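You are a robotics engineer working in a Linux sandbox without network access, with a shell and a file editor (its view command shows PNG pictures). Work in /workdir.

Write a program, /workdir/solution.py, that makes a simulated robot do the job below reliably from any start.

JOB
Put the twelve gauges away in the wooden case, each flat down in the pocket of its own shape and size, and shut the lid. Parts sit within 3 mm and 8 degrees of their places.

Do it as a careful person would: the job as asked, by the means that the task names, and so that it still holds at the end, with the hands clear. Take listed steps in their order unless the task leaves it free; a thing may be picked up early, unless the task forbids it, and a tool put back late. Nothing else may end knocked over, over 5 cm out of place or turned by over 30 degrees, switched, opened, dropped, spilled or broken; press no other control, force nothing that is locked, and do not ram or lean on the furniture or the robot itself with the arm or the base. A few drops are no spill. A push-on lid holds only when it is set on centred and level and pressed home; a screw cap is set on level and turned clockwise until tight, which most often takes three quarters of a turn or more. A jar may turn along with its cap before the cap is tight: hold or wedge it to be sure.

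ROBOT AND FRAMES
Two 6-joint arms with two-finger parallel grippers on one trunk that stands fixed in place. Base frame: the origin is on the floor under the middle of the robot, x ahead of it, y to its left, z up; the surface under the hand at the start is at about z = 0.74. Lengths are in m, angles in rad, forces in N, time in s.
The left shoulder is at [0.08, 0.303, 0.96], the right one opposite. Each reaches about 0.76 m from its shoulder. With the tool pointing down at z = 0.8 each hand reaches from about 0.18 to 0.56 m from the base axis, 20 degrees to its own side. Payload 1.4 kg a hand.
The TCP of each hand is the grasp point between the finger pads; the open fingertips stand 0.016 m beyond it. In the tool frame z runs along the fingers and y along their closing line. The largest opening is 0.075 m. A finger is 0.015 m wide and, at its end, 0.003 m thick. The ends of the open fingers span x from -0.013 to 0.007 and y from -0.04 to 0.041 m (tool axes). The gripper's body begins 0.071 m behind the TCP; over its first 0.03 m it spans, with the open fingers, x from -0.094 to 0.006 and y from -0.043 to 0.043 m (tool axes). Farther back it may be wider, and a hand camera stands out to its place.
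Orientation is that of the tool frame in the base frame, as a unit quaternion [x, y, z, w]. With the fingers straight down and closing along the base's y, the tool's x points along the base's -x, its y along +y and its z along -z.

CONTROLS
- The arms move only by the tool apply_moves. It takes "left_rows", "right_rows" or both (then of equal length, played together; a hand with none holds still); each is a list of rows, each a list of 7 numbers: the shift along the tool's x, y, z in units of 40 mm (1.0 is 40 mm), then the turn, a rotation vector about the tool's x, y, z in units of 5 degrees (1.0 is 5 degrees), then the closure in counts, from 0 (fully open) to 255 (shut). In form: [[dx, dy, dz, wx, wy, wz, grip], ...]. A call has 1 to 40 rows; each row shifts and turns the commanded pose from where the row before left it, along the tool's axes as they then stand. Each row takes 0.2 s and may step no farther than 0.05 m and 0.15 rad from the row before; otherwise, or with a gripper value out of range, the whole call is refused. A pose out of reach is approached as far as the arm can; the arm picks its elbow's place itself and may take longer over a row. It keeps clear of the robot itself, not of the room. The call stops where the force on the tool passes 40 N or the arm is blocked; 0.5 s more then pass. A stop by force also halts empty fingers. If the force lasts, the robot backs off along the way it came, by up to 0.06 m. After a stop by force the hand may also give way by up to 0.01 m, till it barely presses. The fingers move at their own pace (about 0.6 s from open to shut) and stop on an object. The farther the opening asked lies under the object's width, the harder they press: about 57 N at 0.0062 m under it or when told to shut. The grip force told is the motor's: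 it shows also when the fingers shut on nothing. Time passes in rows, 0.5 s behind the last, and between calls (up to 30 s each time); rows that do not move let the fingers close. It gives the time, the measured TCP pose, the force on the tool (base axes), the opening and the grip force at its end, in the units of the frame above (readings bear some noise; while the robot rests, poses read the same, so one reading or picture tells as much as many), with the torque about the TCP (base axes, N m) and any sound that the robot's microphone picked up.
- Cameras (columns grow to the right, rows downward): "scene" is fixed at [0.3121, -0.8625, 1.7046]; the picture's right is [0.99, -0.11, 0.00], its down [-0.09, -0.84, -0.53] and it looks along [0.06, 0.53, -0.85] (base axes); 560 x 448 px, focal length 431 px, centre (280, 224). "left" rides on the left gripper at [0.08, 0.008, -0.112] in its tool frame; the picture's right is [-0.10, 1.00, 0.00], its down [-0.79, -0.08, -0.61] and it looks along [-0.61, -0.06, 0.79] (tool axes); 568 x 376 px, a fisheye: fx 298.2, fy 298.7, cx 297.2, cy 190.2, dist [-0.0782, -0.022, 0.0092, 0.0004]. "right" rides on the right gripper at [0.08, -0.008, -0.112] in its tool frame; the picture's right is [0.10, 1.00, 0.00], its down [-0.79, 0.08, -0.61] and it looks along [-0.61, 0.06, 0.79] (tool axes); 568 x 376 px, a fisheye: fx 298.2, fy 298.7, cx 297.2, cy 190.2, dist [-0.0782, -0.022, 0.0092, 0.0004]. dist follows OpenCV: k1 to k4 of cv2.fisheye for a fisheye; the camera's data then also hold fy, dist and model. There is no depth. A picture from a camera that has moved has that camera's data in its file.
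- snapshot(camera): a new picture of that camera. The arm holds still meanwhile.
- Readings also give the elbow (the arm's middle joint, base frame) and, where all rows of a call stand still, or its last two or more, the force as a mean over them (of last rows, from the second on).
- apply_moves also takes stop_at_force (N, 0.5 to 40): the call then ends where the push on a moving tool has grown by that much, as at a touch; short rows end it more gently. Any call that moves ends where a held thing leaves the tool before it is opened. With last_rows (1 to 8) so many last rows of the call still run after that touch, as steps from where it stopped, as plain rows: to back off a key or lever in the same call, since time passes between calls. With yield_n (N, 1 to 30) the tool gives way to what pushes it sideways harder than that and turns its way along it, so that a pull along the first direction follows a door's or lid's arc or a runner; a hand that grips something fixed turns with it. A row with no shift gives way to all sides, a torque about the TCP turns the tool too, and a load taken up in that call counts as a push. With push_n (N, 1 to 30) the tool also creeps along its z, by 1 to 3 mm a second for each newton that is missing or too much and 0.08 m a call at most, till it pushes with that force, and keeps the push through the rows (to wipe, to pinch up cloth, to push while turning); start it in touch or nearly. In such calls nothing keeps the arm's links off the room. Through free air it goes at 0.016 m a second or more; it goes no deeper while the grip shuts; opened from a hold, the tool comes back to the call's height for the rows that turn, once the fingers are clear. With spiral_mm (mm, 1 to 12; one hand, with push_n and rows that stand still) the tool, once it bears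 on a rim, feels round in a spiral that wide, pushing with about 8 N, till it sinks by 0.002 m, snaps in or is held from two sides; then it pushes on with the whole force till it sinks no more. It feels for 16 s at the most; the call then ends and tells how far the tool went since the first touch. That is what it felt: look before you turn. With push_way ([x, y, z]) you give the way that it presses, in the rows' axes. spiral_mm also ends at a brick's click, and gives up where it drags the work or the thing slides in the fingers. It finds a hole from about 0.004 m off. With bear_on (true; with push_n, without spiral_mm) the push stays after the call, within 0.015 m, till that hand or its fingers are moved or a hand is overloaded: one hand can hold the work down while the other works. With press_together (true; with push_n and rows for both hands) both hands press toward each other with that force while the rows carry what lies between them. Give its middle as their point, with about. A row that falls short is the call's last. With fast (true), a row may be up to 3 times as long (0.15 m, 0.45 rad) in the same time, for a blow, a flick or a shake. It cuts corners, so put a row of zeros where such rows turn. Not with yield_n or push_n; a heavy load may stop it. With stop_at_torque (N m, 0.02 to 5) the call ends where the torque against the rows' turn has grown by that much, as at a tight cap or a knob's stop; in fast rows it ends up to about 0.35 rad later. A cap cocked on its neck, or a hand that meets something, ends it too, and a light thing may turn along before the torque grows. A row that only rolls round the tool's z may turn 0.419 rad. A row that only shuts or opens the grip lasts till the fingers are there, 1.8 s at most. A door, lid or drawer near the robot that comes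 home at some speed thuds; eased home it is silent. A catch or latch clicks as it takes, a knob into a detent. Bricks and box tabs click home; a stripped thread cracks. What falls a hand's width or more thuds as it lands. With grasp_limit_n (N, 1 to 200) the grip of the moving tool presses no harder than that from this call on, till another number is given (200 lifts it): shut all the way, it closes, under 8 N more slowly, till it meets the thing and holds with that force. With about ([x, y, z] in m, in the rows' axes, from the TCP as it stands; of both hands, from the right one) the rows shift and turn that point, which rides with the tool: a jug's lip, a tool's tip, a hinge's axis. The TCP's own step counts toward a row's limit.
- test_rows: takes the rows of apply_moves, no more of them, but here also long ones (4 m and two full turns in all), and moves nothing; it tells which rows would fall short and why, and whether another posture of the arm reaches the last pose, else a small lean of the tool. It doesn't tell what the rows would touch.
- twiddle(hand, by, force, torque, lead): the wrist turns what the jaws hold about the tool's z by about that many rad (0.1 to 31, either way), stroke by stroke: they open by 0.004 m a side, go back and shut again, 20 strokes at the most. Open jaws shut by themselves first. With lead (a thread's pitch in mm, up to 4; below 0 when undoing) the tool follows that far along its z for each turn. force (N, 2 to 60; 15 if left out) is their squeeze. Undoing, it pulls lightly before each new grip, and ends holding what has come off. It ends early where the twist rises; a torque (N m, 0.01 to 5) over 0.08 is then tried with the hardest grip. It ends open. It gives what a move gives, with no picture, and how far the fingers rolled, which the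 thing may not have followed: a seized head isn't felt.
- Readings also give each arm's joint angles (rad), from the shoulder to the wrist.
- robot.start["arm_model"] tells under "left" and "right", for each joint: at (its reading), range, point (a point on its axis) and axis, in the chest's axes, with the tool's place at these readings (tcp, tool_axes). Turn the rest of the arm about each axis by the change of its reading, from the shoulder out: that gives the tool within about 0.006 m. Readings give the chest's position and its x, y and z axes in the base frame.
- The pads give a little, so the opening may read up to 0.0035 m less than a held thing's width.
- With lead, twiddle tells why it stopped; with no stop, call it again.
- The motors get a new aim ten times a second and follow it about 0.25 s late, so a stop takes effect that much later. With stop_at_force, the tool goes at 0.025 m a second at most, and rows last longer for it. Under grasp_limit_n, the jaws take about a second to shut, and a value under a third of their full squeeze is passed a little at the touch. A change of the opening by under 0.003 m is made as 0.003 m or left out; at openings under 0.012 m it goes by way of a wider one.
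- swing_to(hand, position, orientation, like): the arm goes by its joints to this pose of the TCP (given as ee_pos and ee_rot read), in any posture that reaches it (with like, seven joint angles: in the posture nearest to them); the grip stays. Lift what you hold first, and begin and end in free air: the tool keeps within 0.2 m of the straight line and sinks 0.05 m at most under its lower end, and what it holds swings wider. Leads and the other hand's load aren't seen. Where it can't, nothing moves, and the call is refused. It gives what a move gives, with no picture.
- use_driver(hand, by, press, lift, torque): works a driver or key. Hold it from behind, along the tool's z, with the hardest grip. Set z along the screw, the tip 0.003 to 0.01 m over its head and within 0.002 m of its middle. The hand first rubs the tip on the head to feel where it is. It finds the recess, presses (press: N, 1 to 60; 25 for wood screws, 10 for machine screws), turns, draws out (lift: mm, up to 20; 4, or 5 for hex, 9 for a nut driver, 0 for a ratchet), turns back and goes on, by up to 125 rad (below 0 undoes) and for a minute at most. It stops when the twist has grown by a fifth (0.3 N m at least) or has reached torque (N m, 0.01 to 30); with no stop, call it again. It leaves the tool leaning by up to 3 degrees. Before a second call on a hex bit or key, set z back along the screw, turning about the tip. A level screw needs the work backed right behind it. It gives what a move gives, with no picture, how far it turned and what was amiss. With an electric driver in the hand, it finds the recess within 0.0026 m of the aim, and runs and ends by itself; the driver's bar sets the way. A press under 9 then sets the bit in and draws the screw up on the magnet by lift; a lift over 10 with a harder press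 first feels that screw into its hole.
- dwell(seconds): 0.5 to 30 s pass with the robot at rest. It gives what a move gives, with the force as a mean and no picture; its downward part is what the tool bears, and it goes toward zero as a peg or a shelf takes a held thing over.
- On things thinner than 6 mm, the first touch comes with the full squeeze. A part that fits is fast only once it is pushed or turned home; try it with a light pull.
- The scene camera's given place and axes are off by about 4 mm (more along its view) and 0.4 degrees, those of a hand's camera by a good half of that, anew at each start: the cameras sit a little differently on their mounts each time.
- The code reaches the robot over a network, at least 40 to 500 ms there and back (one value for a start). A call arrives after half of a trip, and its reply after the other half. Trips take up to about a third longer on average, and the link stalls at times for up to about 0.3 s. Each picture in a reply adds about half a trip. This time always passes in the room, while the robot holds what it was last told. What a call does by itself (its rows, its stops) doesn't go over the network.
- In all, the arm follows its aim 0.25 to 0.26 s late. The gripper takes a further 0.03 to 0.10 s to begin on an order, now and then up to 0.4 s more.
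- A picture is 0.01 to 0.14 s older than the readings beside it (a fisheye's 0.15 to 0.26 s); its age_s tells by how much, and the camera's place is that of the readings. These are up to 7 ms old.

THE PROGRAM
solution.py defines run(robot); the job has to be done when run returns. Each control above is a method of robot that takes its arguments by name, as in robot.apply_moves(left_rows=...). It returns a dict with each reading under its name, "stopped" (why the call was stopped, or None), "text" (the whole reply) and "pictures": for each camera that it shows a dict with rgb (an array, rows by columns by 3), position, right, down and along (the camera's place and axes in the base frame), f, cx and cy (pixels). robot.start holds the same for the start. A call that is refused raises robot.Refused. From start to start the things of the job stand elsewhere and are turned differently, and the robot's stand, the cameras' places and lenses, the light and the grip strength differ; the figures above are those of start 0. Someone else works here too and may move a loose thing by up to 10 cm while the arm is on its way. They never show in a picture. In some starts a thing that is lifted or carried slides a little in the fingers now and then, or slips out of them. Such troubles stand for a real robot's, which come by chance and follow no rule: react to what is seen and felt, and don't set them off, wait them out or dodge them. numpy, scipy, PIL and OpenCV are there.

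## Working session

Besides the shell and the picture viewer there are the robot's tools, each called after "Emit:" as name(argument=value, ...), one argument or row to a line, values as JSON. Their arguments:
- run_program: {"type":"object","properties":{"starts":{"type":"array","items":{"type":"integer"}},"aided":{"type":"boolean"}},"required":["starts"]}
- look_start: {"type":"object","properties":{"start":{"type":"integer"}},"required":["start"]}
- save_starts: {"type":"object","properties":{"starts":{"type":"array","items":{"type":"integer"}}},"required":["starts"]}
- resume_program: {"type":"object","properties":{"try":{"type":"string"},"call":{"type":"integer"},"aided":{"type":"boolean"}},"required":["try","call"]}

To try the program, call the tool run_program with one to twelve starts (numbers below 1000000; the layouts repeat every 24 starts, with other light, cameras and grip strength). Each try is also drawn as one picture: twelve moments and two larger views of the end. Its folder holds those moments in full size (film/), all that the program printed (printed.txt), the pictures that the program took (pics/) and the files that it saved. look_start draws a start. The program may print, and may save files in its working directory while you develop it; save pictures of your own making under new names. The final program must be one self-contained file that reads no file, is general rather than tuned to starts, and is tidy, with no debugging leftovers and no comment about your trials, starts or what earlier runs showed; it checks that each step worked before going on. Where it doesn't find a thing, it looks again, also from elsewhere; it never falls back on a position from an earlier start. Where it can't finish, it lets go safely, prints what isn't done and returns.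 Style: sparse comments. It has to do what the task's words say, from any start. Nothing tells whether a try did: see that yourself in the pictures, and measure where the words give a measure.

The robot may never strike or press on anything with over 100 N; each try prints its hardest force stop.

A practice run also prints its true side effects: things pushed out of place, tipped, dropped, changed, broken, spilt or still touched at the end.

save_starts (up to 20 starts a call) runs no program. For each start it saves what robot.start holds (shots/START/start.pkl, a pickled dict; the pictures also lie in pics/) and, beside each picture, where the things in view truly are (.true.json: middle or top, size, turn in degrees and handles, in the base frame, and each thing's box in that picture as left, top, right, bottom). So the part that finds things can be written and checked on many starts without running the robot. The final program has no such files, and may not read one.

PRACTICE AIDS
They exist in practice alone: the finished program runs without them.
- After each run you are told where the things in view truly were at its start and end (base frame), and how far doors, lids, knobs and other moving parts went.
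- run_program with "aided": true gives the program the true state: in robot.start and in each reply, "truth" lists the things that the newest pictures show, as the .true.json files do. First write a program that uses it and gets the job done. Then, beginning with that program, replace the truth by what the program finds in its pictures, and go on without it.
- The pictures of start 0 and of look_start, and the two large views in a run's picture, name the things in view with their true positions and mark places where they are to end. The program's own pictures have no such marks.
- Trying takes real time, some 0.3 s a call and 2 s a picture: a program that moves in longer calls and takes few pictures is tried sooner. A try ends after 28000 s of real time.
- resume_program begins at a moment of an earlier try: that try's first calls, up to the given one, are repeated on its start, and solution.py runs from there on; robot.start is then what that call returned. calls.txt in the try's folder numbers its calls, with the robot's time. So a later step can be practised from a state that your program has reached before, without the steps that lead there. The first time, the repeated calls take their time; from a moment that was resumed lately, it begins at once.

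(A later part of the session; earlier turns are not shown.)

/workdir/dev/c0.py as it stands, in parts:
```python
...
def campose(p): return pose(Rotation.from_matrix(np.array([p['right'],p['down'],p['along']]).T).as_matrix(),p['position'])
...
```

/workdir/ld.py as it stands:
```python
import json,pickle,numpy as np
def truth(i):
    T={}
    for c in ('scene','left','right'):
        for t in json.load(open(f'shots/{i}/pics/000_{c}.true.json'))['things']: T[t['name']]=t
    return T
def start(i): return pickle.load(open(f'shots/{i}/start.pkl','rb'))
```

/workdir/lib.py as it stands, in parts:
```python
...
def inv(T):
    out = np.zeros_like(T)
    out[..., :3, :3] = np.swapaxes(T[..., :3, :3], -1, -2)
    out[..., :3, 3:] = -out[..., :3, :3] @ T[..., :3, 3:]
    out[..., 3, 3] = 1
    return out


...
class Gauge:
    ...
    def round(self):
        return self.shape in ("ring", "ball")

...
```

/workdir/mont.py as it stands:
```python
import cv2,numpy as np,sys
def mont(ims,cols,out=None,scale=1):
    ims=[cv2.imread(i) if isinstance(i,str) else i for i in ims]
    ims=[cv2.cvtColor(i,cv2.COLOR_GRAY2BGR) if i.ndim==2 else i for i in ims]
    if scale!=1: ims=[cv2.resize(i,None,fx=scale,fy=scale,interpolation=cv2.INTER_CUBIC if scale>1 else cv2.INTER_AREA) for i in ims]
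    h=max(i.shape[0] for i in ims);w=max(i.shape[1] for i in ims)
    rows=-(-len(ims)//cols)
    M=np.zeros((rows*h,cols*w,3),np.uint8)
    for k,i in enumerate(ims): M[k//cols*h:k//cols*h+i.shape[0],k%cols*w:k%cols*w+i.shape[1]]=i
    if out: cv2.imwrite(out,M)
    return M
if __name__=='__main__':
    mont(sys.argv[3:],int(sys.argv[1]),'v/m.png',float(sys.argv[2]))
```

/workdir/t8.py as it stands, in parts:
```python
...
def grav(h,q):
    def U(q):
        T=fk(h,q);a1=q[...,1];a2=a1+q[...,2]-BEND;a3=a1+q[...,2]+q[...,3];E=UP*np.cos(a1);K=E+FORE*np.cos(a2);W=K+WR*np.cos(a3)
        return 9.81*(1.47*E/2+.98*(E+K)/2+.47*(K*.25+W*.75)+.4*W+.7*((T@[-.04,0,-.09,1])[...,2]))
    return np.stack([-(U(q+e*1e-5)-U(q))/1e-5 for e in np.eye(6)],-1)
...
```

View /workdir/v/m.png

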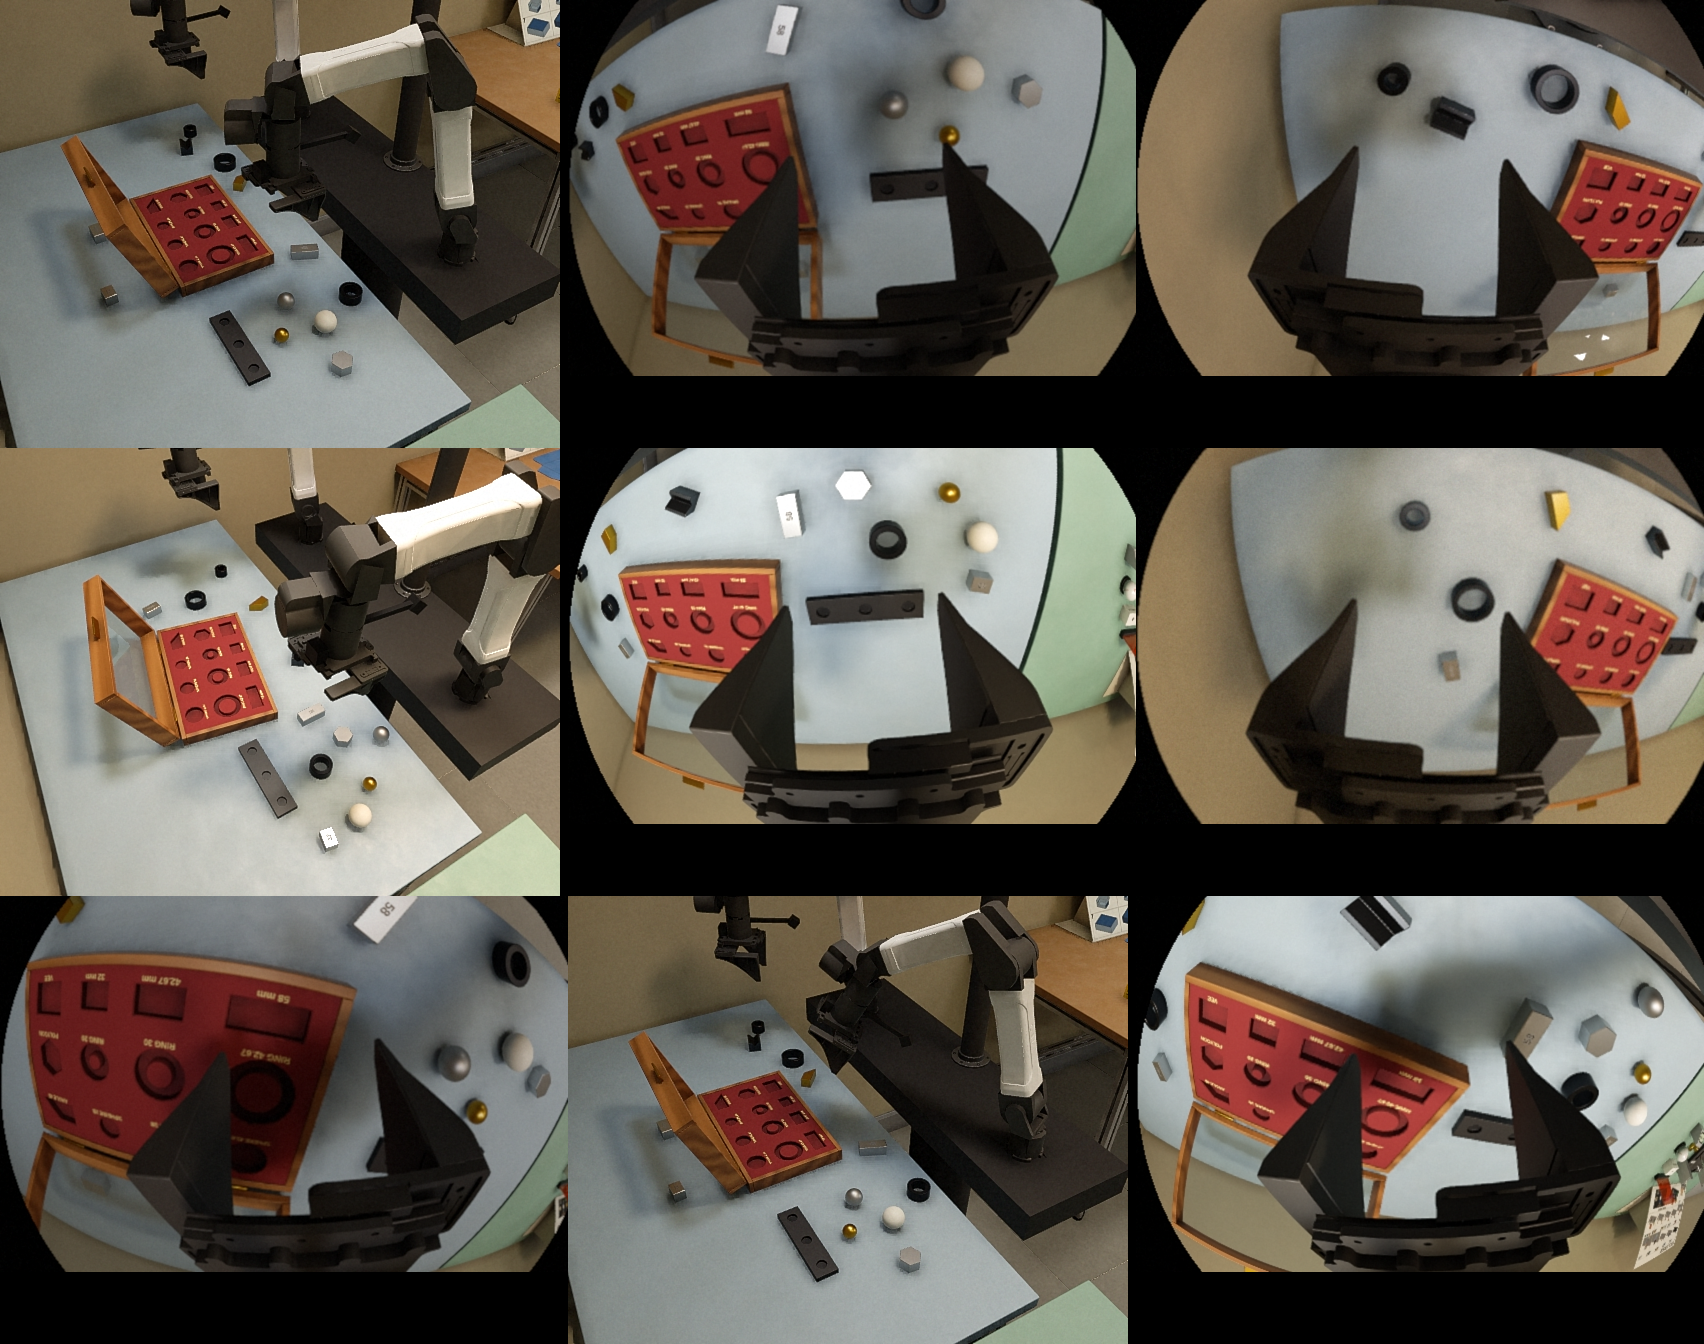

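```bash
cd /workdir && python3 - <<'E'
import pickle,numpy as np
P=pickle.load(open('v/PAR.pkl','rb'))
print({k:np.round(v,2).tolist() for k,v in P.items() if k[0] not in 'lm'})
D=pickle.load(open('runs/005_start22/data.pkl','rb'))
print({k:v for k,v in D['pics'][2]['pic'].items() if k!='rgb'})
print(D['log'][3]['r']['text'][:700])
from ld import *
print([ (start(i)['chest position'],start(i)['chest axes'][0]) for i in (0,3,9,31)])
print(sorted({truth(i)['gauge case']['foot_top_z'][0] for i in range(40)}))
for i in range(24):
    s=start(i);print(i,s['left_ee_pos'],s['right_ee_pos'],np.round(s['pictures']['scene']['position'],2))
E
```

```text
{'bot': [-29.3], 'frame': [312.84, 192.34, -0.12], 'z': [-3.0, -1.29], 'p0': [-108.0, -68.0, 59.88, 25.96], 'p1': [-22.0, -68.0, 44.57, 25.98], 'p2': [45.0, -68.0, 33.8, 26.06], 'p3': [116.0, -64.0, 45.86, 34.02], 'c0': [-112.0, -5.0, 29.9, 18.5], 'c1': [-26.0, -5.0, 24.37, 12.09], 'c2': [46.0, -5.0, 18.83, 7.08], 's0': [-112.0, 68.0, 19.96], 's1': [-36.0, 68.0, 16.55], 's2': [36.0, 68.0, 13.53], 'hex': [116.0, 0.0, 18.96], 'ang': [89.26, 144.16, 53.56, 79.05], 'out': [329.85, 209.79, -0.48, 329.07, 208.91]}
{'position': array([ 0.288 , -0.0116,  0.9806]), 'right': array([-0.2244,  0.9733,  0.0486]), 'down': array([0.8586, 0.1738, 0.4824]), 'along': array([ 0.461 ,  0.1498, -0.8746]), 'f': 298.2, 'cx': 297.2, 'cy': 190.2, 'fy': 298.7, 'dist': array([-0.0782, -0.022 ,  0.0092,  0.0004]), 'model': 'fisheye', 'age_s': 0.23}
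t: 8.7
left_ee_pos: [0.3559, -0.22, 0.8796]
left_ee_rot: [0.866, 0.44, -0.024, 0.235]
left_force: [-5.3, 9.5, -0.4]
left_mean force: [-5.64, 11.38, -1.65]
left_ft_torque: [-0.04, -0.05, 0.09]
left_opening: 0.0749
left_finger_force: 0.0
left_joint angles: [1.107, 1.089, 0.0, 0.637, 0.941, 1.527, -1.084]
left_elbow: [0.174, 0.0731, 1.0818]
right_ee_pos: [0.2736, -0.4475, 0.9599]
right_ee_rot: [0.292, 0.957, -0.002, -0.008]
right_force: [-3.1, 2.7, -2.0]
right_mean force: [-3.67, 2.79, -1.85]
right_ft_torque: [-0.06, 0.09, 0.05]
right_opening: 0.0749
right_finger_force: 0.1
right_joint angles: [-0.597, 0.136, 0.0, 1.763, 1.257, 1.58, -0.005]
right_elbow: [0.1061, -0.3308, 1.2219]
left joints al
[([0.0, 0.0002, 0.9601], [1.0, 0.0, 0.0]), ([0.0001, -0.0, 0.96], [1.0, 0.0, 0.0]), ([0.0, -0.0001, 0.9601], [1.0, 0.0, 0.0]), ([-0.0, -0.0001, 0.96], [1.0, 0.0, 0.0])]
[0.74]
0 [0.3159, 0.3465, 0.9613] [0.1524, -0.5384, 0.9671] [ 0.31 -0.86  1.7 ]
1 [0.2983, 0.3763, 0.9638] [0.3113, -0.3626, 0.9611] [0.73 0.65 1.62]
2 [0.29, 0.1655, 1.0064] [0.2511, -0.1033, 1.0239] [0.73 0.5  1.67]
3 [0.3288, 0.2218, 0.9642] [0.2955, -0.4071, 0.9604] [0.59 0.77 1.96]
4 [0.3459, 0.1941, 0.9663] [0.2967, -0.1519, 0.9648] [ 0.68 -0.47  1.63]
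5 [0.2818, 0.2793, 0.9644] [0.3067, -0.3786, 0.9634] [0.6  0.63 1.61]
6 [0.3127, 0.3287, 0.9652] [0.3159, -0.3478, 0.9609] [0.77 1.15 1.58]
7 [0.3209, 0.2317, 0.9983] [0.2937, -0.4075, 0.9904] [0.66 0.57 1.56]
8 [0.2783, 0.186, 1.0231] [0.3082, -0.126, 0.9875] [0.61 0.65 1.59]
9 [0.2951, 0.1545, 1.0074] [0.2621, -0.4625, 0.9977] [0.25 0.66 1.5 ]
10 [0.3117, 0.4214, 0.9636] [0.2684, 0.023, 0.9658] [0.69 1.01 1.87]
11 [0.3008, 0.139, 0.9656] [0.2651, -0.0755, 1.0061] [0.71 0.49 1.62]
12 [0.3632, 0.2707, 0.9659] [0.3031, -0.3859, 0.9619] [-0.51  0.6   1.74]
13 [0.3245, 0.2257, 0.9997] [0.2923, -0.4103, 0.9833] [0.64 0.6  1.62]
14 [0.3025, 0.1358, 0.9934] [0.3085, -0.1223, 0.966] [0.07 1.09 1.54]
15 [0.2767, 0.4437, 1.007] [0.2482, -0.4775, 1.0222] [0.77 0.49 1.7 ]
16 [0.2762, 0.4392, 0.9618] [0.3485, -0.188, 0.9641] [ 0.84 -0.56  1.69]
17 [0.3112, 0.1141, 0.9663] [0.3084, -0.1234, 0.9935] [ 0.76 -0.58  1.72]
18 [0.323, 0.3781, 0.9641] [0.3137, -0.3549, 0.9595] [0.63 0.8  1.59]
19 [0.3051, 0.3824, 0.9628] [0.2933, -0.2646, 0.9647] [0.77 1.01 1.58]
20 [0.285, 0.1778, 1.0209] [0.2944, -0.4124, 0.9616] [0.72 0.43 1.72]
21 [0.3315, 0.2161, 0.9654] [0.2936, -0.4088, 0.9632] [0.85 0.54 1.58]
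22 [0.3031, 0.1408, 0.9654] [0.2591, -0.4665, 0.9633] [0.76 0.89 1.64]
23 [0.3367, 0.2092, 0.9641] [0.2744, -0.4436, 0.9612] [0.62 0.67 1.58]
```

```bash
cd /workdir && python3 - <<'E'
import pickle,cv2,sys
sys.path.insert(0,'dev')
from mont import mont
D=pickle.load(open('runs/007_start22/data.pkl','rb'))
print([(p['cam'],p['tag']) for p in D['pics']])
P=[p for p in D['pics'] if p['cam']!='scene'];S=[p for p in D['pics'] if p['cam']=='scene']
ims=[p['pic']['rgb'] for p in P[::max(1,len(P)//3)][:3]+S[1::max(1,len(S)//3)][:3]]
mont([i[...,::-1] for i in ims],3,'v/m.png')
E
```

```text
[('scene', ''), ('right', ''), ('right', ''), ('right', ''), ('scene', ''), ('right', ''), ('scene', ''), ('right', ''), ('scene', ''), ('right', ''), ('scene', ''), ('right', ''), ('scene', ''), ('right', ''), ('scene', ''), ('right', '')]
```

View /workdir/v/m.png

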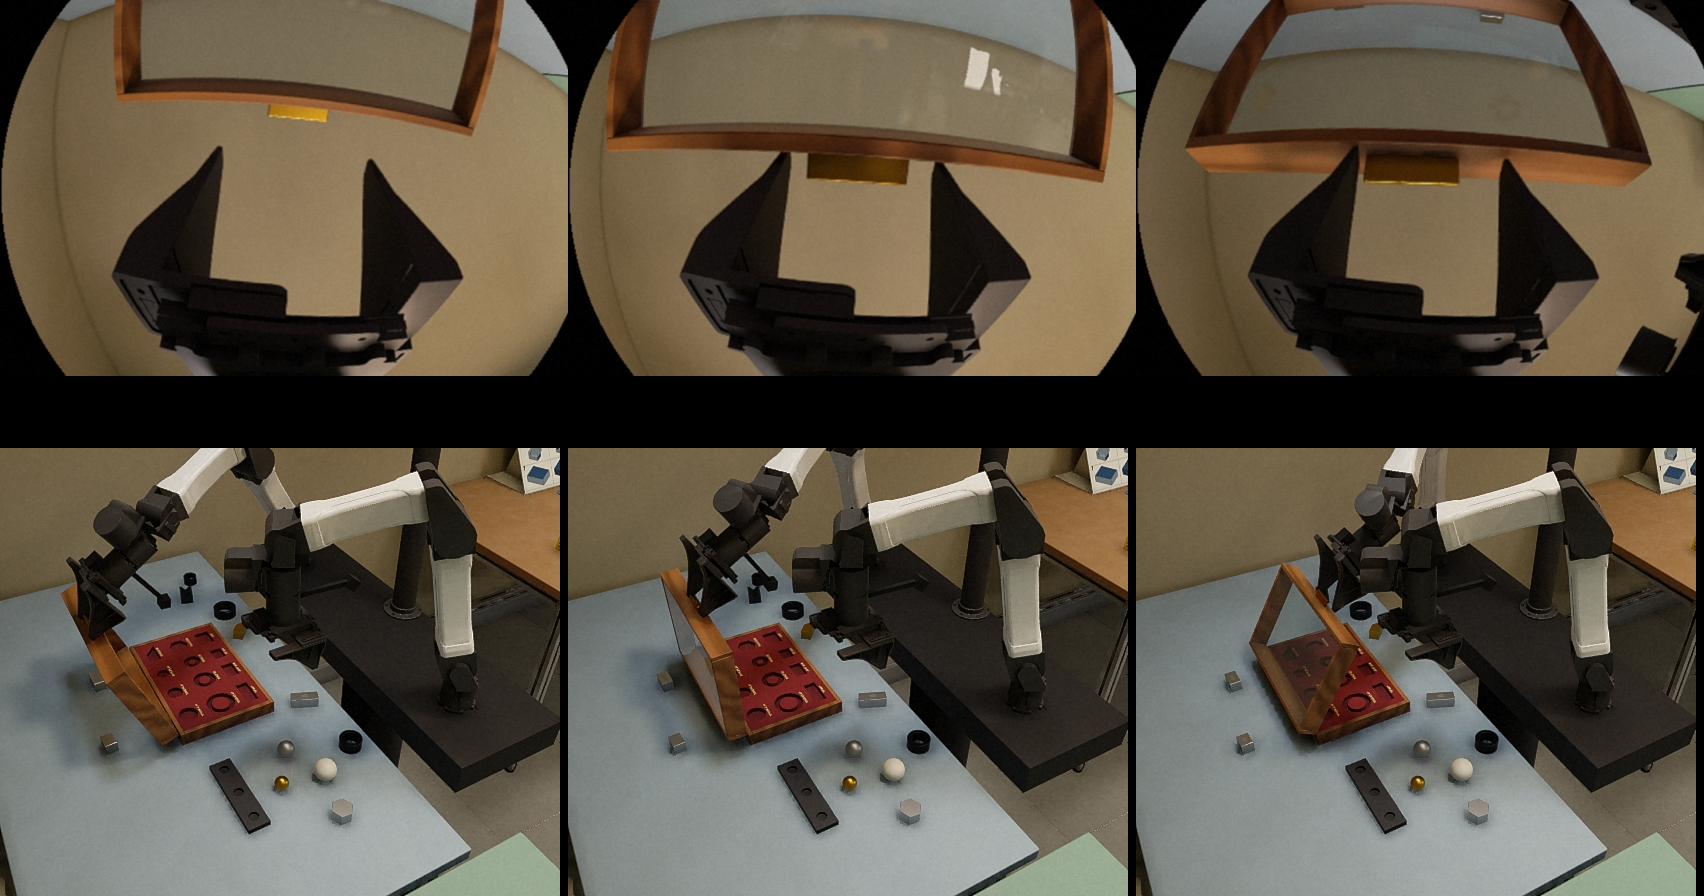

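```bash
cd /workdir && cat > t12.py <<'E'
from t8 import *
import itertools
G=[]
for s in (1,13,23,22,20,7):
  for h in SIDE:
    W=[v for v in V if v['s']==s and v['h']==h and v['n']>120]
    if len(W)<8: continue
    q=np.array([ik(h,campose(v['p']['pic'])@inv(MOUNT[h])) for v in W]);Tm=np.array([v['T'] for v in W]);C=W[0]['C'];tau=grav(h,q);lag=np.array([v['p']['cmd'][h] for v in W])-q
    G.append((s,h,q,Tm,C,tau,lag))
print([len(g[2]) for g in G]);print('tau range',np.vstack([g[5] for g in G]).min(0),np.vstack([g[5] for g in G]).max(0))
def run(feats,show=False):
    E=[];X=[]
    for s,h,q,Tm,C,tau,lag in G:
        F=np.stack([f(tau,lag,q) for f in feats],1);k=len(feats)
        def dq(x): return ik(h,C@se3(np.r_[x[:2],0,0,0,x[2]])@Tm@inv(MOUNT[h]@se3(x[3:9])))-q
        def res(x): return np.r_[(dq(x)-(F*x[9:].reshape(k,6)).sum(1)).ravel()/.003,x[:2]/.0004,x[2]/.005,x[3:6]/.002,x[6:9]/.004,x[9:]/.05]
        r=least_squares(res,np.zeros(9+6*k),loss='soft_l1');E.append(r.fun[:len(q)*6].reshape(-1,6)*3*np.sqrt(len(q)/(len(q)-k-1)));X.append(r.x[9:].reshape(k,6))
    E=np.vstack(E);X=np.array(X)*1e3
    print('res',np.median(abs(E),0)*1.48,E.std(0))
    if show: print(np.median(X,0));print(X.std(0))
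one=lambda t,l,q:t*0+1;T=lambda t,l,q:t
run([one,T],1)
run([one,T,lambda t,l,q:np.tanh(l/.003)],1)
for t0 in (.02,.1,.3): run([one,T,lambda t,l,q:np.tanh(t/t0)],t0==.1)
run([one,T,lambda t,l,q:q],1)
L=np.vstack([g[6] for g in G])*1e3
for j in range(6): print(j,np.percentile(L[:,j],[2,10,25,50,75,90,98]))
E
python3 t12.py
```

```text
[22, 20, 12, 21, 19, 20, 20, 22, 20, 19, 21]
tau range [-0.    1.04  3.4  -0.7  -0.38 -0.01] [-0.   13.52  5.84  0.75  0.17  0.02]
res [3.68 3.16 3.34 3.47 2.69 3.8 ] [3.44 3.44 4.4  3.96 3.4  4.4 ]
[[ -0.3   -1.18 -29.57  -2.95   3.96   0.35]
 [ -0.     0.88   3.9    9.03  18.75   8.6 ]]
[[13.38  9.93 20.01 39.29 32.9  20.19]
 [ 0.    0.69  3.65  4.05 14.2   7.56]]
res [2.2  2.79 3.3  3.18 2.66 3.74] [2.65 3.3  4.28 3.81 3.33 4.31]
[[ -1.26  -0.45 -14.75  -4.34   4.17   0.95]
 [ -0.     1.12   4.5    8.34  11.71   0.51]
 [ -2.63  -1.15  -0.86  -1.09  -1.02  -1.47]]
[[13.43  9.46 22.1  39.66 32.94 19.88]
 [ 0.    0.73  3.62  4.84 17.    8.9 ]
 [ 0.69  1.37  1.29  1.49  1.06  0.94]]
res [3.69 3.35 3.36 2.97 2.58 3.83] [3.55 3.58 4.53 3.96 3.48 4.52]
res [3.71 3.31 3.45 3.09 2.8  3.89] [3.54 3.58 4.53 3.93 3.48 4.5 ]
[[ -0.72  -0.87 -12.94  -4.24   4.07   1.15]
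 [  0.     0.91   4.38   5.5    2.23   1.09]
 [ -0.    -0.87 -12.94   1.32   2.17  11.33]]
[[13.46  5.03 10.49 39.28 32.83 20.22]
 [ 0.    0.7   3.77  6.76 12.85  1.22]
 [ 0.    5.03 10.49  2.81  3.41 13.21]]
res [3.75 3.3  3.51 3.09 2.88 4.02] [3.55 3.56 4.53 3.88 3.48 4.53]
res [3.65 3.12 3.36 3.1  2.86 3.97] [3.35 3.32 4.1  4.09 3.47 4.47]
[[ -1.33   9.64 -40.33  -6.84   3.96  -0.2 ]
 [ -0.    -1.35   6.59   6.44   8.72   4.09]
 [ -7.45  14.39   3.79  -3.21  -4.    -0.9 ]]
[[14.64 16.25 41.32 35.63 32.88 19.97]
 [ 0.    2.06  4.75  6.44 17.73  7.98]
 [ 9.16 15.95  9.75  8.55 12.08  2.56]]
0 [-12.92  -7.    -4.83  -0.49   4.05   6.74  10.38]
1 [-36.64 -29.52 -23.25  -0.36  18.48  27.52 129.15]
2 [-141.89  -27.35  -15.53    2.38   14.66   20.11   30.51]
3 [-31.86 -18.19 -13.06  -1.13  10.5   16.14  29.3 ]
4 [-407.5   -14.51  -11.02   -1.03   10.91   13.32   16.  ]
5 [-16.99 -12.51  -9.81   3.29  10.72  13.76 644.69]
```

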